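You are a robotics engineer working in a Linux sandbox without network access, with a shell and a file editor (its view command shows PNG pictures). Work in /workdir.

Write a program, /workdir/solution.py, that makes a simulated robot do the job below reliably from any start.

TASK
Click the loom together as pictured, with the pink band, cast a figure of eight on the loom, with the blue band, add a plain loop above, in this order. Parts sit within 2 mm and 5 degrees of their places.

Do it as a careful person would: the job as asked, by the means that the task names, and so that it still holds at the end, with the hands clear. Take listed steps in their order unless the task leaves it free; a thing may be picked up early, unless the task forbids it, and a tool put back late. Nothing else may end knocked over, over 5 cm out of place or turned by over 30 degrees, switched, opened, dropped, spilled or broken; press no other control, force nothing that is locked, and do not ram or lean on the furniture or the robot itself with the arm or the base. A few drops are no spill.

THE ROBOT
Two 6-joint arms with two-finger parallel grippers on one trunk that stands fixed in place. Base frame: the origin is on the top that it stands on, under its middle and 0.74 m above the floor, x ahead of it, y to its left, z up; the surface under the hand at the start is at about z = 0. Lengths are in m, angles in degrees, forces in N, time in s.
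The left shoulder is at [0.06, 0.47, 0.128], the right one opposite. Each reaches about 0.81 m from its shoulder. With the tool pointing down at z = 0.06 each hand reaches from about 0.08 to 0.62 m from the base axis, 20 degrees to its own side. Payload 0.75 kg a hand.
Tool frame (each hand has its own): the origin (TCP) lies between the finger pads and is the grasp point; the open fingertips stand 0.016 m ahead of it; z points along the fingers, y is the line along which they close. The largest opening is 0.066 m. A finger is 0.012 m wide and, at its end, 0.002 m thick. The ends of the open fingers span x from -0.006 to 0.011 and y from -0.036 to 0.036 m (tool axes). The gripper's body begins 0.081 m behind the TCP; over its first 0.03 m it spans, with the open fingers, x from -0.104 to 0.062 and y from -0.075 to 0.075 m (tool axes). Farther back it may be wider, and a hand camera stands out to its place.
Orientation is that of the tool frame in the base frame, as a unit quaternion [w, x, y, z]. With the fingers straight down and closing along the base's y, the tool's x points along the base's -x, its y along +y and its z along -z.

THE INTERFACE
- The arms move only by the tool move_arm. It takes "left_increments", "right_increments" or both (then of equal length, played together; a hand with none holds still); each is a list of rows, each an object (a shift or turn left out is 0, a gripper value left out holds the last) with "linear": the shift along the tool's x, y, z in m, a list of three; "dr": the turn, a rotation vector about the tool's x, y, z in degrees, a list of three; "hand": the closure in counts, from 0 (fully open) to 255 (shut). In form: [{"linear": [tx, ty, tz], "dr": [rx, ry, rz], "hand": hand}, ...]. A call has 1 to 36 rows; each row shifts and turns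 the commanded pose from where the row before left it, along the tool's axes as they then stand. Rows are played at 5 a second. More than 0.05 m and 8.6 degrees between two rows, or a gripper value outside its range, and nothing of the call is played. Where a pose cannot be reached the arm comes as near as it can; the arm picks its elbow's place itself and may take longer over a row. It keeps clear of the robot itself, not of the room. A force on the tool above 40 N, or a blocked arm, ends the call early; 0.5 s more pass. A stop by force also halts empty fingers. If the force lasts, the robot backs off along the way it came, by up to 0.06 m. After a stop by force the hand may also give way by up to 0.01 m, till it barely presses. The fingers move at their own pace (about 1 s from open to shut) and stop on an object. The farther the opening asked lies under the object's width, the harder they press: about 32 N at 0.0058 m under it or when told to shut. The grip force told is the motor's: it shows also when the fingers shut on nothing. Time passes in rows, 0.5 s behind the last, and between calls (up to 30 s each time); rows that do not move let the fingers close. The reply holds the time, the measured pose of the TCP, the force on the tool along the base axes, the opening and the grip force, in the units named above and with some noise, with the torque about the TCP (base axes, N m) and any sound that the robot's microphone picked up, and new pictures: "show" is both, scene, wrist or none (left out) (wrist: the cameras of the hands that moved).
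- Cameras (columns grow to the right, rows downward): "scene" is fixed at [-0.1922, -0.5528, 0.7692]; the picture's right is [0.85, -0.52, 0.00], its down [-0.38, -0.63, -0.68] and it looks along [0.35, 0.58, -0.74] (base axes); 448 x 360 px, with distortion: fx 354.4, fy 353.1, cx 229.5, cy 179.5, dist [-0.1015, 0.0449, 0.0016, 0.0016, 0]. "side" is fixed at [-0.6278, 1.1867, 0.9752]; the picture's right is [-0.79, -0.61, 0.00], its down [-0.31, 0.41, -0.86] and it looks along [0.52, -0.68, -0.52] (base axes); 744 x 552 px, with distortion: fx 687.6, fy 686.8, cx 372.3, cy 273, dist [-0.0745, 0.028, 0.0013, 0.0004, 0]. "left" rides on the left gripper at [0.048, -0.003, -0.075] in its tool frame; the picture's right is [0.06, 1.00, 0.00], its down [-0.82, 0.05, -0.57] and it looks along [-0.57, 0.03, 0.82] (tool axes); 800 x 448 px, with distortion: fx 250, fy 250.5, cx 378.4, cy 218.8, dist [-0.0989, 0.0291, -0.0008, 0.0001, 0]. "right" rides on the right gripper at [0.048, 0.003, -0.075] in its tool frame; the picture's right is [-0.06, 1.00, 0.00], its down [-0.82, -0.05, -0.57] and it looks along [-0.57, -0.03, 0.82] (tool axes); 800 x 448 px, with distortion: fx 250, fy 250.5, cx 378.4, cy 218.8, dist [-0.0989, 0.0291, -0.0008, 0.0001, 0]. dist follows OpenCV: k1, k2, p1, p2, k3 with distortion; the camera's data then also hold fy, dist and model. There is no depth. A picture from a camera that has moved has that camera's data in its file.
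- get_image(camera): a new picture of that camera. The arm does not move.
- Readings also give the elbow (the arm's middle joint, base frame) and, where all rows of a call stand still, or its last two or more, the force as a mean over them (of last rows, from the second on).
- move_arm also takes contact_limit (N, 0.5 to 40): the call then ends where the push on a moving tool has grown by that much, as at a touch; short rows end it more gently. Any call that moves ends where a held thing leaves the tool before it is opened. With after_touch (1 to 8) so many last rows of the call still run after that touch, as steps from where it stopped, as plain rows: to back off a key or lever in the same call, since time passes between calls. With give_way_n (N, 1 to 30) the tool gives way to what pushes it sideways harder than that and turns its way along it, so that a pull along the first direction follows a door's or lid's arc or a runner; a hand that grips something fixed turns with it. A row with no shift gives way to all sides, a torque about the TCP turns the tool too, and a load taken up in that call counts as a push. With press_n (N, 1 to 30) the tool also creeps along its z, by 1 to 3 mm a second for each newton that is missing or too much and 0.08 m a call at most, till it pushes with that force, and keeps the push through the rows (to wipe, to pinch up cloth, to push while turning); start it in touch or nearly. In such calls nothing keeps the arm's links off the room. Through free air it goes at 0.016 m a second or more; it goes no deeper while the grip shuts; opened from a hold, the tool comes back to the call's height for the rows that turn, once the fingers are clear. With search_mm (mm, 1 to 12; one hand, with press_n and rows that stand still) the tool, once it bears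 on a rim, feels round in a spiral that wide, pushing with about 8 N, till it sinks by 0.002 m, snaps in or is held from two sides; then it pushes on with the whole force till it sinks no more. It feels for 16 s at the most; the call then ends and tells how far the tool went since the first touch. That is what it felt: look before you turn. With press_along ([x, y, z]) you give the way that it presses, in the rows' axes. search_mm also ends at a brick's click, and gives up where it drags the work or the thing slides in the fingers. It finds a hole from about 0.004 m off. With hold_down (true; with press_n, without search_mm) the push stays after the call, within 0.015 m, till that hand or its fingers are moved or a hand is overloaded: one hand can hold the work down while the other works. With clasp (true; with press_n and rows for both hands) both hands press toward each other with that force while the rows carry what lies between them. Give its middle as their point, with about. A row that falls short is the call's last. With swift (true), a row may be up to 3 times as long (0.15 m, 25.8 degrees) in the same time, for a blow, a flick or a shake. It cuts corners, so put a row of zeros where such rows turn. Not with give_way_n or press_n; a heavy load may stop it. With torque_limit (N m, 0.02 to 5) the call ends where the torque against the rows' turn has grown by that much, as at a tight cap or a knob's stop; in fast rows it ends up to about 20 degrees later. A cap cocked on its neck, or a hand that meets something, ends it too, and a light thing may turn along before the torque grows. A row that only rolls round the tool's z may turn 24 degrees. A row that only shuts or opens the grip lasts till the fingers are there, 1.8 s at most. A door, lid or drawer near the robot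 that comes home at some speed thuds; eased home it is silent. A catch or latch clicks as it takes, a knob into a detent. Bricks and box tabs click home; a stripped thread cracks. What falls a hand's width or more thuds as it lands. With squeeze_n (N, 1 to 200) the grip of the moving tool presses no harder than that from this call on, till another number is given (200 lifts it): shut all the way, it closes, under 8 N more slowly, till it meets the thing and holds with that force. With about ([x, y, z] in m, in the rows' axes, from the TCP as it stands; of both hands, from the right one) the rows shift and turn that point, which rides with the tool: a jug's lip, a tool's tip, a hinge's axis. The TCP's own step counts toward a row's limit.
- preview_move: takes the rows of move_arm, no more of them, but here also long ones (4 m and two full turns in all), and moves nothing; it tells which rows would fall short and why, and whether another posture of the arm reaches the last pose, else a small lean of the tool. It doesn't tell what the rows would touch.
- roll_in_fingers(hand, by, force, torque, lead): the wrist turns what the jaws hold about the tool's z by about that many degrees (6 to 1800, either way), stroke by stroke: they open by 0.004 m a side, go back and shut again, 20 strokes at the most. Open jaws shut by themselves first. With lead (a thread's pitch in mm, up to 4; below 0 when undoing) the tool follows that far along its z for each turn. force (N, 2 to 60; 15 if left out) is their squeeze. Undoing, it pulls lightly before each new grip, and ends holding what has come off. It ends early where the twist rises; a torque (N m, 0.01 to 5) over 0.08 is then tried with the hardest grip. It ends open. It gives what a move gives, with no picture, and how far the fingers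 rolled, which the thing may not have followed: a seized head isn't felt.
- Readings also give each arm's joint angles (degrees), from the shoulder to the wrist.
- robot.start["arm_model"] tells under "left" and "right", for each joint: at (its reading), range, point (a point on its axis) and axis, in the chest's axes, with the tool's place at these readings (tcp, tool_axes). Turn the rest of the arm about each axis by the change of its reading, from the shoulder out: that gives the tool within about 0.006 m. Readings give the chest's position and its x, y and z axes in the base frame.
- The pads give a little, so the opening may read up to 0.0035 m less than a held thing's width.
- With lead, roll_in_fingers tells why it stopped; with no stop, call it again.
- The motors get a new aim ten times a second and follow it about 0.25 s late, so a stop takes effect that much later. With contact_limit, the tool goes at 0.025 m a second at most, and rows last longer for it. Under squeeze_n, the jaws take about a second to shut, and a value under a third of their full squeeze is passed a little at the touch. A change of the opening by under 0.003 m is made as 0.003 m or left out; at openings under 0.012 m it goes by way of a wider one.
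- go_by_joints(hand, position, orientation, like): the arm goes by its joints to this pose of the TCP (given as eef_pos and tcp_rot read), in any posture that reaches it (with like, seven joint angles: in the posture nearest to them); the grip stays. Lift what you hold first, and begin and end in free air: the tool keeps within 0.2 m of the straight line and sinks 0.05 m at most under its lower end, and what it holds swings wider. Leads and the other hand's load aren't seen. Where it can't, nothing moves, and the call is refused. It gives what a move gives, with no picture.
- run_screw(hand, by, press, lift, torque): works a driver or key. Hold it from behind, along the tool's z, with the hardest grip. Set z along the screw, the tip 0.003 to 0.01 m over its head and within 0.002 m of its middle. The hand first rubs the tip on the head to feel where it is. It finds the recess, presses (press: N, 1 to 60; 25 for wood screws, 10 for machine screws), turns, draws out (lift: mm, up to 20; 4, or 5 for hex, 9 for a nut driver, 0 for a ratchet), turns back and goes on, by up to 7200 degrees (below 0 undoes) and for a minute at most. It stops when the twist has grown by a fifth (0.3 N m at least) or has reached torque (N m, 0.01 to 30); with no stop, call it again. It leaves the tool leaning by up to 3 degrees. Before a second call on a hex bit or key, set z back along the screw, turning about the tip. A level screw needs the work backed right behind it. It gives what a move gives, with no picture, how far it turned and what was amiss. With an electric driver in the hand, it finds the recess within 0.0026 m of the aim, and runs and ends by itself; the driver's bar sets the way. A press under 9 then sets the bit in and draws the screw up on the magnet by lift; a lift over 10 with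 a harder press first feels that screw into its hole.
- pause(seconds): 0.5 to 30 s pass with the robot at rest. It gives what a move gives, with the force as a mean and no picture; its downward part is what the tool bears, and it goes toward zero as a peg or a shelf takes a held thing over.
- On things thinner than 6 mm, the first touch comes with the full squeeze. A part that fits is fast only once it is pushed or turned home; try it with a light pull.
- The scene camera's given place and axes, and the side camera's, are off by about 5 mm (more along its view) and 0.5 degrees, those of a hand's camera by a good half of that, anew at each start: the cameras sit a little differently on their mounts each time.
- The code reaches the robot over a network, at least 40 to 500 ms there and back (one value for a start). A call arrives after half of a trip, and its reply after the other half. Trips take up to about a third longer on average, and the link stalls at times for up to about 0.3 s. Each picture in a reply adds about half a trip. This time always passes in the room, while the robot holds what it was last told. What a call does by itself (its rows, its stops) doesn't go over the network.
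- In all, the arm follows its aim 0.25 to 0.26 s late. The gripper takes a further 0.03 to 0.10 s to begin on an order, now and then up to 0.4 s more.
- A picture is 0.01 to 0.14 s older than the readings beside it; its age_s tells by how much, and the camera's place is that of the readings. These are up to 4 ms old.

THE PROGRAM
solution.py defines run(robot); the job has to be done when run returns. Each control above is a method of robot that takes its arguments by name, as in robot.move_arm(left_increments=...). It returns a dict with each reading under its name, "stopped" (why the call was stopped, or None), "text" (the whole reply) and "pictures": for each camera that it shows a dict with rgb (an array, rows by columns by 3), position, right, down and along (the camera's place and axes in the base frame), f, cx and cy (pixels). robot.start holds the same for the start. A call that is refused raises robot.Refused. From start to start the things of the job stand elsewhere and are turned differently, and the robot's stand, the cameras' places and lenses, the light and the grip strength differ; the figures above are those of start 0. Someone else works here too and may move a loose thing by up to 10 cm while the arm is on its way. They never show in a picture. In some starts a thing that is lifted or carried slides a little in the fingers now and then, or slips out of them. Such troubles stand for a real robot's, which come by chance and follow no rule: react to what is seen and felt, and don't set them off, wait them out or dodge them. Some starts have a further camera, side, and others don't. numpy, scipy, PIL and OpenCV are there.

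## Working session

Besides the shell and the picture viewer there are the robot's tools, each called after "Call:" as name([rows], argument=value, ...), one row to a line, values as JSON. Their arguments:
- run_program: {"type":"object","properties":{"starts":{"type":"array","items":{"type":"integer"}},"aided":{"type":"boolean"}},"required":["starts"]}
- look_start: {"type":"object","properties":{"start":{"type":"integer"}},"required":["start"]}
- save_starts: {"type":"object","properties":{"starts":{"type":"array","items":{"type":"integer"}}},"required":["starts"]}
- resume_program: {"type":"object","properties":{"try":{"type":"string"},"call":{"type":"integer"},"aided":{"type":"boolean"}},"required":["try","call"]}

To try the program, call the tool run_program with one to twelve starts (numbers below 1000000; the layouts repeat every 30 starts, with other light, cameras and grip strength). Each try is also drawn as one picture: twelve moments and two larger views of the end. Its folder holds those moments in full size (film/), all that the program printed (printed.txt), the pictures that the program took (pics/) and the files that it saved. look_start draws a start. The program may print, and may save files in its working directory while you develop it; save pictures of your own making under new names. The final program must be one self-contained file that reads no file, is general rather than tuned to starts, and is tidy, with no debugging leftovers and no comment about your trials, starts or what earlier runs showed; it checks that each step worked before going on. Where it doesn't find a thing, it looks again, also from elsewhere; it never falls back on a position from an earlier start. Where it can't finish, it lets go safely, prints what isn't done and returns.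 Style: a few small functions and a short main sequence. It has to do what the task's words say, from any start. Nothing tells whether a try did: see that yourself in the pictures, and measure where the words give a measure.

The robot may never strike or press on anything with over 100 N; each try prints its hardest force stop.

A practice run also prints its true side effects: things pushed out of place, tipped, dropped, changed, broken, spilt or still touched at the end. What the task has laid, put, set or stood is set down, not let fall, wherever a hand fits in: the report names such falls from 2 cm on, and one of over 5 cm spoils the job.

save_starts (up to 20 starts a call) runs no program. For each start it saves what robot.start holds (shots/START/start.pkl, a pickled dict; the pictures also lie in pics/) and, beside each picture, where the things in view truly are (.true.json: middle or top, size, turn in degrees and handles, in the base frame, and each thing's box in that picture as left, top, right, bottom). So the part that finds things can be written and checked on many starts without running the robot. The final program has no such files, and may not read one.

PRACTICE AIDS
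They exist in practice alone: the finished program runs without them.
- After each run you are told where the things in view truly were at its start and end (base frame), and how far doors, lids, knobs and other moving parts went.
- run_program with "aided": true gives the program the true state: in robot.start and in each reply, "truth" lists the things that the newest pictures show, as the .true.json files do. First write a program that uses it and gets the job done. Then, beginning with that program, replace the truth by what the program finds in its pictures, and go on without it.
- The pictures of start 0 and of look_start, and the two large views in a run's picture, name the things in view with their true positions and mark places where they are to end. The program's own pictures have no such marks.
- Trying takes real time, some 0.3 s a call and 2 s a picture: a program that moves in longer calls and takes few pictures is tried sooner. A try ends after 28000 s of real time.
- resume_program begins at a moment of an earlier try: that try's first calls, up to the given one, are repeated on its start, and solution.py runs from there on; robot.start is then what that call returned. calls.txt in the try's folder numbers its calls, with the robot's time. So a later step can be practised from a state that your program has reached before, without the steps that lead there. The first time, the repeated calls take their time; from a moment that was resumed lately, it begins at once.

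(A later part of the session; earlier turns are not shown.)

```bash
cd /workdir && cat src/50_handling* src/70_main*
```

```text
# ---------------------------------------------------------------- planning

def over(tool):
    """The pose from which a part is looked at before it is gripped."""
    return shift(z=0.03) @ tool @ shift(-0.01)


def can_hold(scene, arm, grip, pose, bend):
    """Whether the hand fits round a part at this pose and can come and go, with its elbow bent at least so far."""
    tool = pose @ grip.pose
    if not (arm.solve(tool)[2] > bend and all(scene.allows(arm, place) for place in (tool, over(tool)))):
        return False
    fingers = carry(tool, finger_points(grip.opening))
    return bool((scene.height_at(fingers) <= np.maximum(fingers[:, 2], 0)).all())


def holds(scene, part, pose, bend):
    return ((arm, grip) for grip in part.grips(pose) for arm in scene.arms if can_hold(scene, arm, grip, pose, bend))


def free_places(scene, hull, start, toward):
    """Level frames in which a hull is on the open table, those on the way from a point toward a pose first."""
    room = ndimage.distance_transform_edt(scene.table & (scene.heights == 0)) * MAP_STEP
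    spots = MAP[::8, ::8][(room > 0.02)[::8, ::8] & (norm(MAP[::8, ::8], axis=-1) > 0.1)]
    spots = spots[np.argsort(norm(spots - start, axis=1) + 1.5 * norm(spots - toward[:3, 3], axis=1))][:500]
    yaws = sorted(range(0, 360, 30), key=lambda yaw: abs(wrap(yaw - yaw_of(toward))))
    places = (flat(x, y, yaw) for (x, y, _), yaw in product(spots, yaws))
    return (place for place in places if on_map(room, carry(place, hull)).min() > 0.015)


def plan(scene, part, seats, bend):
    """How many moves take the part to one of these seats, and the first move's arm, grip and goal; or None."""
    def permitted(arm, grip, pose):
        return scene.permits(arm, [over(pose @ grip.pose), pose @ grip.pose])

    def places(rest):
        return (place @ rest for place in free_places(scene, carry(rest, part.hull), part.middle, seats[0]))

    def moves(options, goals):
        return ((arm, grip, goal) for goal in goals for arm, grip in options
                if (goal @ grip.pose)[2, 2] < -0.57 and can_hold(scene, arm, grip, goal, later))

    def finishes(pose, bend):
        return (end for end in ends if upright(pose) and can_hold(scene, *end[:2], pose, bend))

    scene.map_parts(without=part)
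    later = max(bend, 35) + 2
    ends = [(arm, grip, seat) for seat, grip, arm in product(seats, part.home_grips, scene.arms)
            if scene.allows(arm, over(seat @ grip.pose)) and arm.solve(seat @ grip.pose)[2] > 45]
    ends.sort(key=lambda end: -ease(end[0], end[2] @ end[1].pose))
    for arm, grip, seat in finishes(part.pose, bend):
        if permitted(arm, grip, part.pose) and permitted(arm, grip, seat):
            return 1, (arm, grip, seat)
    ends = [end for end in ends if permitted(*end)]
    first = list(islice((hold for hold in holds(scene, part, part.pose, bend) if permitted(*hold, part.pose)), 6))
    if not first:
        return None
    stands = list(islice((place for place in places(np.eye(4)) if any(finishes(place, later))), 300))
    for move in islice(moves(first, stands), 20):
        if permitted(*move):
            return 2, move
    for rest in sorted(part.rests, key=upright, reverse=True) if stands else []:
        for move in islice(moves(first, places(rest)), 300):
            second = list(islice(holds(scene, part, move[2], later), 6))
            if any(moves(second, stands[::3])) and permitted(*move):
                return 3, move
    return None


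def ease(arm, tool):
    """How comfortable a pose is: the arm not stretched and the wrist not wound up."""
    joints = arm.solve(tool)
    return min(joints[2], 70) - abs(joints[5]) / 30


def choose_move(scene, kind, seats):
    """The loose part of a kind that is fewest moves from these seats, their number and the first of them; or None.

    A part that has fallen on the board comes first.
    """
    loose = [part for part in scene.loose if isinstance(part, kind)]
    for parts, bend in product(([part for part in loose if part.raised], loose), (45, 35, 20)):
        plans = []
        for part in parts:
            found = plan(scene, part, seats, bend)
            plans += [(part, *found)] if found else []
            if found and found[0] == 1:
                break
        if plans:
            return min(plans, key=lambda entry: entry[1])
    return None


# ---------------------------------------------------------------- handling

def rise(arm, height=0.03):
    goal = arm.lifted(arm.pose, height)
    for _ in range(3):
        if arm.pose[2, 3] < goal[2, 3] - 0.005:
            arm.move(goal, stride=0.012)


def descend(arm, tool):
    """Bring the open fingers down to a pose from over it."""
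    arm.move(shift(z=0.014) @ tool)
    arm.settle(shift(z=0.014) @ tool, 1.5, 3.0, 3)
    for _ in range(3):
        arm.move(shift(z=0.006) @ tool, stride=0.004)
        n = len(TRACE)  #DBG
        arm.land(tool, 0.7)
        miss = (arm.pose - tool)[:3, 3] / MM
        say('  down', sum(t[0] == 'land' for t in TRACE[n:]), miss, step_between(tool, arm.pose)[3:], arm.force)  #DBG
        if -1.5 < miss[2] < 2.5 and norm(miss[:2]) < 1.5:
            break
    arm.relax()


def locate(scene, arm, part, grip):
    """Bring the hand over a part and find its pose again; where it shows faintly from there, look across it."""
    scene.travel(arm, over(part.pose @ grip.pose), opening=grip.opening)
    pose = part.fit(arm.look(), part.pose, part.doubt())
    say('  located', VIEWS[-1].name, VIEWS[-1].count, None if pose is None else step_between(part.pose, pose))  #DBG
    if pose is not None:
        return pose
    scene.map_parts()
    views = scene.views_across(flat(*part.middle[:2], yaw_of(part.pose)), 0.165, part.hull[:, :2].max(0) / MM + 8, arm)
    poses = [pose for pose in (part.fit(view, part.pose, part.doubt()) for view in views) if pose is not None]
    say('  across', [(v.name, float(v.count)) for v in views], [step_between(part.pose, pose)[:3] for pose in poses])  #DBG
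    if not poses:
        raise Trouble('a %s was not where it had been' % part.name)
    pose = poses[0] @ nudge(step_between(poses[0], poses[-1]) / 2)
    scene.make_way(arm)
    scene.map_parts(without=part)
    scene.travel(arm, over(pose @ grip.pose), opening=grip.opening)
    return pose


def pick(scene, arm, part, grip):
    """Grip a part and lift it; gives its pose in the tool's frame."""
    part.pose = locate(scene, arm, part, grip)
    descend(arm, part.pose @ grip.pose)
    arm.grip(0, grip.squeeze)
    say('  gripped', arm.width, step_between(part.pose @ grip.pose, arm.pose), arm.force)  #DBG
    if abs(arm.width - grip.width) > 0.0035:
        let_go(arm, grip.opening)
        raise Trouble('a %s was missed' % part.name)
    held = inv(arm.pose) @ part.pose
    held[1, 3] = inv(grip.pose)[1, 3]
    arm.load = carry(held, part.hull)
    rise(arm, 0.025)
    return held


def let_go(arm, opening):
    arm.grip(opening)
    arm.load = NOTHING
    rise(arm)


def measure_held(part, grip, view, held, doubt):
    """The pose in the tool's frame of the part in the fingers, where it may have slid; None if it hardly shows."""
    if view.width < grip.width - 0.004:
        raise Trouble('a %s slipped from the fingers' % part.name)
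    for spread in (1, 4):
        pose = part.fit(view, view.arm.pose @ held, np.multiply(doubt, spread))
        say('  in hand', view.name, view.count, None if pose is None else step_between(view.arm.pose @ held, pose), view.arm.width)  #DBG
        if pose is not None:
            return inv(view.arm.pose) @ pose
    return None


def set_down(arm, tool, opening):
    """Lower the hand onto a pose from over it, till its load rests on the table, and let go there."""
    arm.move(shift(z=0.007) @ tool, stride=0.008)
    arm.land(tool, 1.5, 2 * MM)
    say('  put', step_between(tool, arm.pose), arm.force)  #DBG
    if (arm.pose - tool)[2, 3] > 0.008 and arm.force[2] < TOUCH:
        raise Trouble('the %s arm did not get down to the table' % arm.side)
    miss = (arm.pose - tool)[:2, 3]
    arm.relax()
    let_go(arm, opening)
    return miss


def put_down(scene, arm, part, grip, held, goal):
    """Set the held part down on the table, where it is taken up in another way."""
    scene.travel(arm, shift(z=0.025) @ goal @ inv(held))
    seen = measure_held(part, grip, arm.look(), held, [1.0, 1.0, 1.0, 2, 2, 2])
    tool = goal @ inv(held if seen is None else seen)
    part.pose = shift(*set_down(arm, tool, grip.opening)) @ goal


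def set_aside(scene, arm):
    """Set the hand's load down on the nearest open table, at the slant that it has."""
    slanted = turn('z', -yaw_of(arm.pose)) @ shift(*-arm.pose[:3, 3]) @ arm.pose
    hull = carry(slanted, np.r_[arm.load, finger_points(arm.width + 0.012)[:54]])
    for place in free_places(scene, hull, arm.pose[:3, 3], arm.pose):
        tool = shift(z=-hull[:, 2].min()) @ place @ slanted
        if scene.allows(arm, tool, margin=4) and arm.solve(tool)[2] > 45 and scene.permits(arm, [tool]):
            scene.travel(arm, shift(z=0.025) @ tool)
            return set_down(arm, tool, arm.width + 0.012)
    raise Trouble('there is no room on the table')


def empty_hand(scene, arm):
    """Lift the hand clear and put down whatever it still holds, which may slip on the way."""
    for _ in range(4):
        with suppress(Trouble):
            rise(arm, 0.025)
            if len(arm.load) and arm.width > 0.0003:
                set_aside(scene, arm)
            arm.load = NOTHING
            return


def sight_board(scene, arm):
    """A picture, with the arm's calibration touched up so that it shows the board in its place."""
    view = arm.look()
    seen, _, count = fit_board(view, inv(scene.board) @ view.pose, [1.0] * 3 + [0.1] * 3, (8, 4, 3))
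    if count > 60:
        arm.tweak = scene.board @ seen @ inv(view.pose) @ arm.tweak
        say('  tweak', count, (scene.board @ seen - view.pose)[:3, 3] / MM)  #DBG
        view.pose = scene.board @ seen
    return view


def press(arm, floor):
    """Push ever harder until something snaps in; give up if the tool stays high over its floor or slides past it.

    A light push is kept at the end, so that the hand cannot pull the part out again.
    """
    with suppress(Trouble):
        for force in range(7, 38, 3):
            if arm.snapped or force > 13 and not -2 * MM < (arm.pose - floor)[2, 3] < 3 * MM:
                break
            arm.push(force)
            say('  push', force, (arm.pose - floor)[:3, 3] / MM, arm.force, arm.snapped)  #DBG
        for _ in range(2):
            arm.push(arm.force[2] / 2 + 1.5)
        say('  eased', (arm.pose - floor)[:3, 3] / MM, arm.force)  #DBG


def insert(scene, arm, part, grip, held, seat):
    """Line the held part up with its seat, lower it in and push, until it has snapped in or is down in it."""
    scene.travel(arm, shift(z=0.03) @ seat @ inv(held))
    for x, y in ((0, 0), (0, 0), (0, 0), (0.8, 0), (-0.8, 0), (0, 0.7), (0, -0.7), (0, 0)):
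        arm.move(shift(z=part.lead_in + 0.006) @ seat @ inv(held), stride=0.008)
        held = measure_held(part, grip, sight_board(scene, arm), held, [2, 0.7, 0.6, 0.5, 1, 1.5])
        if held is None:
            raise Trouble('a %s shifted in the fingers' % part.name)
        aim = seat @ shift(x * MM, y * MM)
        n = len(TRACE)  #DBG
        arm.land(shift(z=part.lead_in) @ aim @ inv(held), 0.4, part.lead_in)
        say('  landed', sum(t[0] == 'land' for t in TRACE[n:]), step_between(seat, arm.pose @ held), arm.force)  #DBG
        if arm.snapped or norm(step_between(aim, arm.pose @ held)[:2]) < part.play:
            press(arm, aim @ inv(held))
            if arm.snapped or (arm.pose @ held - seat)[2, 3] < 1.5 * MM:
                return
    raise Trouble('a %s did not go into its seat' % part.name)


def thumb_in(arm, part):
    """Press a part that lies in its seat home with the fingertips, which stand aslant on its rims."""
    floors = [part.pose @ shift(*part.crown) @ reach_down(0, yaw) for yaw in (45, 135, 225, 315)]
    floor = min(floors, key=lambda pose: norm(arm.solve(pose) - arm.joints))
    arm.grip(part.crown_width)
    descend(arm, shift(z=1.5 * MM) @ floor)
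    press(arm, floor)
    rise(arm, 0.02)


def click_in(scene, arm, part, grip, held, seat):
    """Put the held part in its seat, anew if need be; it is in once it was heard to snap and is not seen elsewhere."""
    for _ in range(3):
        insert(scene, arm, part, grip, held, seat)
        let_go(arm, grip.opening)
        pose = part.fit(sight_board(scene, arm), seat, [1, 1, 1, 0.5, 0.5, 1])
        say('  seated', arm.snapped, VIEWS[-1].name, VIEWS[-1].count, None if pose is None else step_between(seat, pose))  #DBG
        part.pose, miss = seat, 0 if pose is None else norm(step_between(seat, pose)[:2])
        if not arm.snapped and pose is not None and miss < 1.5:
            thumb_in(arm, part)
        if arm.snapped and miss < 3:
            scene.loose.remove(part)
            scene.seated.append(part)
            return
        held = pick(scene, arm, part, grip)
    raise Trouble('a %s did not snap in' % part.name)


def recover(scene, arm, part, grip):
    """After a move has failed: note where, put down what the hand holds and find the part again."""
    scene.failed.append((arm, arm.pose))
    carried = len(arm.load)
    empty_hand(scene, arm)
    held = arm.pose @ inv(grip.pose)
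    scene.loose.remove(part)
    scene.map_parts()
    search(scene, type(part), flat(*held[:2, 3], yaw_of(held)) if carried else part.pose)


def advance(scene, part, count, move):
    """Make the first of so many moves that take a part to its seat; tells whether it is in."""
    arm, grip, goal = move
    say(part.name, count, arm.side, part.pose[:2, 3] / MM, '->', goal[:2, 3] / MM, np.round(yaw_of(goal)), 'tilt', np.round(np.degrees(np.arccos(-(part.pose @ grip.pose)[2, 2]))), 'J3', arm.solve(part.pose @ grip.pose)[2].round(), SPY.n + BASE_CALL)  #DBG
    try:
        scene.map_parts()
        scene.make_way(arm)
        scene.map_parts(without=part)
        (click_in if count == 1 else put_down)(scene, arm, part, grip, pick(scene, arm, part, grip), goal)
    except Trouble:
        trouble_seen(scene, arm, __import__('sys').exc_info()[1])  #DBG
        recover(scene, arm, part, grip)
    scene.map_parts()
    if part not in scene.seated: checkpoint(scene, 'put down')  #DBG
    return part in scene.seated


def fill_seat(scene, kind, seat):
    """Click a part of a kind into a seat; with none in reach, look for them all anew."""
    seats = [scene.board @ seat @ turn('z', yaw) for yaw in kind.ways]
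    for _ in range(14):
        choice = choose_move(scene, kind, seats)
        if choice is None:
            say('NO PLAN', [p.middle / MM for p in scene.loose if isinstance(p, kind)]); checkpoint(scene, 'no plan')  #DBG
            loose = [part for part in scene.loose if isinstance(part, kind)]
            scene.loose, scene.failed = [part for part in scene.loose if part not in loose], []
            scene.map_parts()
            search(scene, kind, loose[0].pose if loose else scene.board @ kind.rests[0])
            choice = choose_move(scene, kind, seats)
        if choice is None:
            raise Trouble('no %s is within reach' % kind.name)
        if advance(scene, *choice):
            return
    raise Trouble('no %s could be brought to its seat' % kind.name)


# ---------------------------------------------------------------- the job

JOB = ([('cross piece %d' % (n + 1), fill_seat, Cross, flat(0, y, 0, SEAT)) for n, y in enumerate(SEATS)]
       + [('peg bar %d' % (n + 1), fill_seat, Bar, flat(x, y, -90, SEAT))
          for n, (x, y) in enumerate(((ROW, 0.06), (ROW, -0.06), (-ROW, 0.06), (-ROW, -0.06)))]
       + [('the pink figure of eight', cast, PINK), ('the blue loop', cast, BLUE)])


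def run(robot):
    scene, left = Scene(robot), list(JOB)
    try:
        survey = scene.prepare()
        for kind in (Cross, Bar):
            if STATE: left = left[scene.done:]; break  #DBG
            search(scene, kind, scene.board @ kind.rests[0], survey)
        say('found', [(p.name[0], p.middle * 1e3) for p in scene.loose])  #DBG
        while left:
            scene.done = len(JOB) - len(left); checkpoint(scene, 'before ' + left[0][0])  #DBG
            _, step, *details = left[0]
            step(scene, *details)
            left.pop(0)
    except (Trouble, robot.Refused) as trouble:
        print('Stopped, as %s. Not done: %s.' % (trouble, ', '.join(name for name, *_ in left)))
    for arm in scene.arms[::-1]:
        with suppress(Trouble, robot.Refused):
            if len(arm.load):
                empty_hand(scene, arm)
            scene.park(arm)
```

```bash
cd /workdir && cat src/40_scene* ; cat tools/dirtest3.py
```

```text
# ---------------------------------------------------------------- the table

MAP_STEP = 0.002
MAP_X, MAP_Y = np.arange(-0.24, 0.6, MAP_STEP), np.arange(-0.7, 0.7, MAP_STEP)
MAP = np.stack(np.meshgrid(MAP_X, MAP_Y, [0.0], indexing='ij'), -1)[:, :, 0]
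# The robot's own feet, shoulders and mast, as upright cylinders: x, y to both sides, radius, height.
FIXTURES = [(0.06, 0.47, 0.105, 0.04), (-0.08, 0.47, 0.09, 0.09), (0.06, 0.47, 0.06, 0.2),
            (0.0, 0.0, 0.057, 0.085), (-0.025, 0.0, 0.03, 1.0), (-0.065, 0.0, 0.03, 1.0), (-0.105, 0.0, 0.03, 1.0)]
# From the board's middle: the free table to each side, the band stand ahead, and the seats along the board.
TABLE_HALF, STAND = 0.68, 0.11
SEATS = (0.09, 0.03, -0.03, -0.09)
# The board, its seats and the band stand, as boxes: the place from the board's middle, and a top corner (mm).
FITTINGS = ([(0, 0, (43, 141, 12)), (0, 0, (12, 163, 6))] + [(0, y, (25, 10, 14)) for y in SEATS]
            + [(STAND, 0, corner) for corner in ((14, 52, 15), (13, 73, 6), (3, 36, 25))])
# For the left hand: where it waits, where it turns on long ways, and from where it looks the table over (x, y, tilt).
PARK, HUB = (0.27, 0.47, 0.24), (0.24, 0.25, 0.18)
SURVEY = [(0.3, 0.4, -15), (0.3, 0.14, -15), (0.24, 0.3, 0), (0.2, 0.14, 0), (0.08, 0.2, 0), (-0.03, 0.22, 10)]


def mapped(views, measure, height=0.0, cells=MAP):
    """For each cell of the table map, the mean of measure(view) over the views that show it, the nearest first."""
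    total, weights = np.zeros(cells.shape[:2]), np.full(cells.shape[:2], 1e-9)
    for view in views:
        pixels = view.project(cells + [0, 0, height])
        weight = sample(view.free, pixels) / norm(cells - view.pose[:3, 3], axis=-1) ** 4
        total += weight * sample(np.float32(measure(view)), pixels)
        weights += weight
    return total / weights


def shows_table(view):
    colours = cv2.blur(view.rgb, (3, 3))
    blue, magenta = view.tints(colours)
    return (abs(blue) < 0.075) & (abs(magenta) < 0.05) & (colours.mean(-1) > 60)


def shows_board(view):
    colours = cv2.blur(view.rgb, (3, 3))
    blue, magenta = view.tints(colours)
    return (blue > 0.3) & (abs(magenta) < 0.15) & (colours.mean(-1) > 55)


def on_map(values, points):
    return ndimage.map_coordinates(values, ((points[:, :2] - MAP[0, 0, :2]) / MAP_STEP).T, order=0, mode='nearest')


def enter_solid(heights, corners):
    """Enter the solid between these corners in a map of heights."""
    cells = np.int32(((corners[:, 1::-1] - MAP[0, 0, 1::-1]) / MAP_STEP).round())
    inside = cv2.fillConvexPoly(np.zeros(heights.shape, np.uint8), cv2.convexHull(cells), 1) > 0
    heights[inside] = np.maximum(heights[inside], corners[:, 2].max())


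def open_table(views):
    """The cells of the map where these pictures show bare table, or small things on it."""
    return ndimage.minimum_filter(ndimage.maximum_filter(mapped(views, shows_table) > 0.7, 21), 21)


def upright_at(place, arm):
    """The tool pointing down at a place on this arm's side."""
    return shift(*np.multiply(place, [1, arm.sign, 1])) @ DOWN


class Scene:
    """What is known of the table: the board's pose, bare places and how high things stand."""

    def __init__(self, robot):
        self.robot = robot
        self.arms = [Arm(robot, 'left'), Arm(robot, 'right')]
        self.board = self.casting = None
        self.fixed = self.heights = np.zeros(MAP.shape[:2])
        self.table = np.zeros(MAP.shape[:2], bool)
        self.loose, self.seated, self.failed = [], [], []
        self.sides = -0.62, 0.62

    def travel(self, arm, goal, **options):
        """Take the hand through free air by the lowest way that clears everything, taking new aim near its end."""
        if not arm.reaches(goal, -1):
            raise Trouble('a place is out of reach')
        last = arm.solve(goal)
        hub = np.r_[arm.solve(upright_at(HUB, arm))[:5], (arm.joints[5] + last[5]) / 2]
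        routes = [[last]]
        for middle, height in product(([], [hub]), (0.055, 0.07, 0.085, 0.105, 0.13, 0.18)):
            up, down = (arm.solve(arm.lifted(pose, height - pose[2, 3])) for pose in (arm.pose, goal))
            routes.append([up, *middle, down, last])
        hull = np.r_[HAND_HULL, finger_points(arm.width), finger_points(options.get('opening', 0)), arm.load]
        heights = ndimage.maximum_filter(self.heights, 15)

        def cost(route):
            way = way_through([arm.joints, *route])
            beside, above = (np.array([self.clearance(arm, joints, hull, tops) for joints in way]) / MM
                             for tops in (heights, self.heights))
            risk = (np.clip(20 - beside, 0, 30) ** 2 + 10 * np.clip(-above, 0, 30) ** 2).sum()
            return risk + len(way) + 0.5 * max(arm.pose_at(joints)[2, 3] for joints in way) / MM

        routes.sort(key=cost)
        way = way_through([arm.joints, *next(filter(arm.may_go, routes), routes[0])])
        TRACE.append(('travel', SPY.n, [round(self.clearance(arm, joints, hull, heights) / MM) for joints in way], round(max(arm.pose_at(joints)[2, 3] for joints in way) / MM)))  #DBG
        if len(way) > 7:
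            arm.follow(way_through([arm.joints, *way[:-4]]), **options)
            way, options = way_through([arm.joints, *way[-4:]]), {}
        arm.follow(way, **options)
        TRACE.append(('arrived', SPY.n, (arm.pose - goal)[:3, 3] / MM))  #DBG
        if norm((arm.pose - goal)[:3, 3]) > 0.025:
            raise Trouble('the %s arm did not get where it should' % arm.side)

    def park(self, arm):
        """Take an arm out of the way; tells whether it had to move."""
        arm.tweak = np.eye(4)
        away = norm((arm.pose - upright_at(PARK, arm))[:3, 3]) > 0.03
        if away:
            self.travel(arm, upright_at(PARK, arm))
        return away

    def make_way(self, arm):
        return self.park(self.arms[arm.sign > 0])

    def survey(self, arm):
        """Pictures of this arm's half of the table."""
        views = []
        for x, y, tilt in SURVEY:
            self.travel(arm, flat(x, y * arm.sign, 0, 0.21) @ turn('y', tilt) @ DOWN, opening=FULL_OPEN)
            views.append(arm.look())
        return views

    def map_heights(self, views):
        """Map what does not move; behind any wide edge past the band stand, something is taken to rise like a card."""
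        def shows_flat(view):
            return ndimage.minimum_filter(shows_table(view), 3) | (purple(view.rgb) > 0.1)

        ahead, aside, _ = np.moveaxis(carry(inv(self.board), MAP), -1, 0)
        edges = mapped(views, shows_flat) < 0.6
        behind = np.maximum.accumulate(edges & (ahead > STAND + 0.04 * (abs(aside) < 0.1)) | (ahead > 0.25))
        hidden = ndimage.binary_opening(ndimage.maximum_filter(behind, (1, 9)), np.ones((1, 90)))
        ramp = np.minimum(2 * np.cumsum(hidden, 0) * MAP_STEP + 0.012 * hidden, 0.27)
        self.fixed = ndimage.maximum_filter(ramp, (3, 29))
        self.sides = [side * max(TABLE_HALF + side * self.board[1, 3], 0.62) for side in (-1, 1)]
        outside = (MAP_Y < max(self.sides[0], MAP_Y[1])) | (MAP_Y > min(self.sides[1], MAP_Y[-2]))
        self.fixed[-1] = self.fixed[:, outside] = 1
        self.table = open_table(views)
        for x, y, corner in FITTINGS:
            enter_solid(self.fixed, carry(self.board @ shift(x, y), mirrored([corner])))
        for x, y, radius, top in FIXTURES:
            self.fixed[np.hypot(MAP[..., 0] - x, abs(MAP[..., 1]) - y) < radius] = top
        self.map_parts()

    def map_parts(self, without=None):
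        self.heights = self.fixed.copy()
        for part in self.loose + self.seated:
            if part is not without:
                enter_solid(self.heights, carry(part.pose, part.hull))

    def parts(self, kind):
        return [part for part in self.loose + self.seated if isinstance(part, kind)]

    def near_board(self, points):
        """Whether a part with its middle at these points could lie on the board, or lean on it."""
        return (abs(carry(inv(self.board), points)[..., :2]) < BOARD_HALF + 0.04).all(-1)

    def height_at(self, points):
        return on_map(self.heights, points)

    def clearance(self, arm, joints, hull=HAND_HULL, heights=None):
        """By how much the hand clears everything on the table, and the elbow the table's sides."""
        points, elbow = carry(arm.pose_at(joints), hull), arm.elbow(joints)[1]
        below = on_map(self.heights if heights is None else heights, points)
        return min((points[:, 2] - below).min(), elbow - self.sides[0], self.sides[1] - elbow)

    def allows(self, arm, pose, room=0.012, margin=3.0):
        """Whether the hand can take a pose, unless things went wrong there twice."""
        failures = sum(norm((pose - place)[:3] * [0.1, 0.1, 0.1, 1]) < 0.05
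                       for hand, place in self.failed if hand is arm)
        return failures < 2 and arm.reaches(pose, margin) and self.clearance(arm, arm.solve(pose)) > room

    def permits(self, arm, poses):
        """Whether the robot's own guard lets the tool take these poses, one after the other."""
        approach = [upright_at(HUB, arm), arm.lifted(poses[0], 0.13 - poses[0][2, 3])]
        stops = [arm.solve(pose) for pose in approach + poses]
        return arm.may_go(stops) or self.make_way(arm) and arm.may_go(stops)

    def viewpoint(self, arm, eyes, sights):
        """A pose of the tool with its camera at one of these places, from which it sees all these points."""
        def will_do(pose):
            return (arm.sees(pose, sights).all() and self.allows(arm, pose, 0.035, 4)
                    and self.clearance(arm, arm.solve(pose), finger_points(FULL_OPEN)) > 0.025)

        def candidates():
            for eye, tilt in product(eyes, (0, 20, -20, 40)):
                poses = [flat(*eye[:2], yaw, eye[2]) @ turn('y', tilt) @ DOWN @ shift(*-arm.mount[:3, 3])
                         for yaw in range(0, 360, 20)]
                yield from sorted(filter(will_do, poses), key=lambda pose: norm(arm.solve(pose) - arm.joints))[:1]

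        for pose in islice(candidates(), 6):
            if self.permits(arm, [pose]):
                return pose
        raise Trouble('a place cannot be looked at')

    def views_across(self, place, distance, corner, first=None):
        """Slanting pictures of a level rectangle (corner in mm) from both its sides, by any hand that can take them."""
        top, views = 25 * self.near_board(place[:3, 3]), []
        sights = carry(place, mirrored([(*corner, 0), (0, 0, 0), (0, corner[1], top), (corner[0] / 2, corner[1], top)]))
        for side in (1, -1):
            eyes = [carry(place @ turn('z', yaw) @ turn('x', side * slant), [0, 0, distance * far])
                    for slant, far in ((45, 1), (35, 1.2), (20, 1.2)) for yaw in (0, 25, -25)]
            for arm in sorted(self.arms, key=lambda arm: norm(arm.shoulder - place[:3, 3]) * (arm is not first)):
                with suppress(Trouble):
                    pose = self.viewpoint(arm, eyes, sights)
                    self.make_way(arm)
                    self.travel(arm, pose, opening=FULL_OPEN)
                    views.append(arm.look())
                    break
        return views

    def find_board(self, views):
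        """A first guess of the board's pose: the blue-grey patch of its size."""
        blue = mapped(views, shows_board, BOARD_TOP) > 0.4
        labels, count = ndimage.label(ndimage.binary_opening(ndimage.binary_closing(blue, iterations=4), iterations=6))
        guesses = []
        for label in range(1, count + 1):
            centre, size, angle = cv2.minAreaRect(np.float32(MAP[labels == label][:, :2] / MM))
            miss = norm(np.sort(size) * MM - 2 * BOARD_HALF)
            guesses.append((miss, *np.array(centre) * MM, wrap(2 * (angle + 90 * (size[0] > size[1]))) / 2))
        if not guesses or min(guesses)[0] > 0.12:
            return None
        return flat(*min(guesses)[1:])

    def board_views(self, arm, count=8):
        """Pictures of the board from postures that differ as much as they can."""
        poses = [self.board @ flat(0, aside * arm.sign, yaw, height) @ turn('y', tilt) @ DOWN @ shift(-back)
                 for aside in (0.03, 0.1, 0.17, 0.24) for yaw in range(0, 360, 45)
                 for tilt, height, back in ((0, 0.07, 0.02), (0, 0.13, 0.03), (30, 0.09, 0.03), (-20, 0.09, 0.0))]
        poses = [pose for pose in poses if self.allows(arm, pose, 0.04, 6)]
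        rim = carry(self.board, [[*BOARD_HALF * [x, y], 0] for x in (-1, 1) for y in (-1, -0.5, 0, 0.5, 1)])
        poses = [pose for pose in poses if arm.sees(pose, rim).sum() > 6]
        joints = np.array([arm.solve(pose) for pose in poses]).reshape(-1, 6)
        if len(poses) < 4:
            raise Trouble('the board cannot be seen from enough sides')
        chosen = [int(abs(joints[:, 5]).argmin())]
        while len(chosen) < min(count, len(poses)):
            apart = norm((joints[:, None] - joints[chosen]) * [2, 1, 1, 1, 1, 0.4], axis=-1)
            chosen.append(int(apart.min(1).argmax()))
        views = []
        for index in sorted(chosen, key=lambda i: joints[i, 5]):
            self.travel(arm, poses[index])
            views.append(arm.look())
        return views

    def calibrate(self, views):
        """Fit joint offsets, camera mounts and the board's pose to pictures of the board and of the fingers."""
        mounts, board = [arm.mount for arm in self.arms], self.board
        doubt = np.r_[np.tile([2.5] * 6 + [2, 3, 4, 0.3, 0.3, 0.3] + [4, 2, 0.7, 0.2, 0.25, 0.01], 2), 30, 30, 10]

        def adopt(x):
            for arm, mount, part in zip(self.arms, mounts, (x[:18], x[18:36])):
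                arm.offsets, arm.mount = part[:6], mount @ nudge(part[6:12])
                arm.stand = shift(*arm.shoulder) @ nudge(part[12:]) @ shift(*-arm.shoulder)
            self.board = board @ nudge([x[36], x[37], 0, 0, 0, x[38]])

        def camera(view):
            return inv(self.board) @ view.arm.pose_at(view.joints) @ view.arm.mount

        def weigh(information, noise):
            return np.linalg.cholesky(inv(inv(information + 1e-6 * np.eye(6)) + np.diag(np.square(noise)))).T

        def misses(x):
            adopt(x)
            return np.concatenate([x / doubt] + [weight @ step_between(seen, view.arm.mount if own else camera(view))
                                                 for view, own, seen, weight in sights])

        fingers = []
        for view in views:
            seen, information, count = fit_fingers(view, view.arm.mount)
            if count > 50:
                fingers.append((view, True, seen, weigh(information, [0.6] * 3 + [0.1] * 3)))
        x = np.zeros(39)
        for spread, reaches in ((15, (60, 35, 20, 10, 5, 3)), (5, (20, 10, 5, 3)), (2, (8, 4, 3))):
            sights = list(fingers)
            for view in views:
                seen, information, count = fit_board(view, camera(view), [spread] * 3 + [spread / 3] * 3, reaches)
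                if count > 60:
                    sights.append((view, False, seen, weigh(information, [0.3] * 3 + [0.09] * 3)))
            x = least_squares(misses, x, loss='soft_l1', max_nfev=12, x_scale=doubt).x
            adopt(x)
            cost = norm(misses(x)) ** 2 / 2  #DBG
        for view in views:
            view.pose = self.board @ camera(view)
        note_calibration(self, sights, views); say('calib', len(fingers), len(sights) - len(fingers), round(cost))  #DBG

    def prepare(self):
        """Look the table over and calibrate both arms; gives the pictures of the table."""
        views = []
        for arm in self.arms:
            self.park(arm)
        for arm in self.arms:
            own = self.survey(arm)
            arm.table_tint = np.median(np.concatenate(
                [np.reshape([tint[:150:4, 200:600:4] for tint in view.tints()], (2, -1)) for view in own], 1), 1)
            views += own
            self.park(arm)
        self.board = self.find_board(views)
        if self.board is None:
            raise Trouble('the loom board was not found')
        self.map_heights(views)
        close = []
        for arm in self.arms:
            close += self.board_views(arm)
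            self.park(arm)
        self.calibrate(views + close)
        self.map_heights(views)
        return views

from common import *
R=pickle.load(open('v/dir2.pkl','rb'))
X,Y=np.meshgrid(np.arange(-6,6.01,.25),np.arange(-6,6.01,.25),indexing='ij')
def ncc(F,ok,T,M):
    m=ok&M
    if m.sum()<0.6*M.sum(): return np.nan
    a=F[m]-F[m].mean(); b=T[m]-T[m].mean()
    return a@b/(norm(a)*norm(b)+1e-9)
def tmpl(cx,cy,way,r,gap,inner,w):
    x=(X-cx)*way; y=Y-cy; rr=np.hypot(x,y); a=abs(np.degrees(np.arctan2(y,x)))
    T=np.exp(-((rr-r)/w)**2)*np.clip((a-gap)/15+.5,0,1)+inner*np.exp(-((rr-1.1)/w)**2)*np.clip((a-70)/15+.5,0,1)
    return T, rr<r+1.0
grey=lambda g:np.log(g[...,:3].mean(-1)+8); warm=lambda g:np.log((g[...,0]+4)/(g[...,2]+4)); red=lambda g:np.log(g[...,0]+8)
both=lambda g:red(g)+2*warm(g)
for nm,f in (('red',red),('warm',warm),('both',both)):
  for r,gap,inner,w in ((3.2,55,0.7,.6),(3.2,55,0,.6),(3.2,65,1,.6),(3.0,45,0.7,.8)):
    TT={way:[tmpl(cx,cy,way,r,gap,inner,w) for cx in (-.5,0,.5) for cy in (-.4,0,.4)] for way in (1,-1)}
    o=[]
    for k in ('in han','seated'):
      for s in (-1,1):
        S=[]
        for q in R:
            if q[2]==k and q[3]==s:
                for g in q[5]:
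                    F=f(g); ok=g[...,3]>.99
                    a,b=[np.array([ncc(F,ok,*t) for t in TT[way]]) for way in (1,-1)]
                    S.append(a.max()-b.max())
        S=np.array(S)
        o.append('%d/%d %5.2f %5.2f %5.2f'%(np.isnan(S).sum(),len(S),np.nanmin(S),np.nanpercentile(S,5),np.nanmedian(S)))
    print(nm,r,gap,inner,w,' | '.join(o),flush=True)
```

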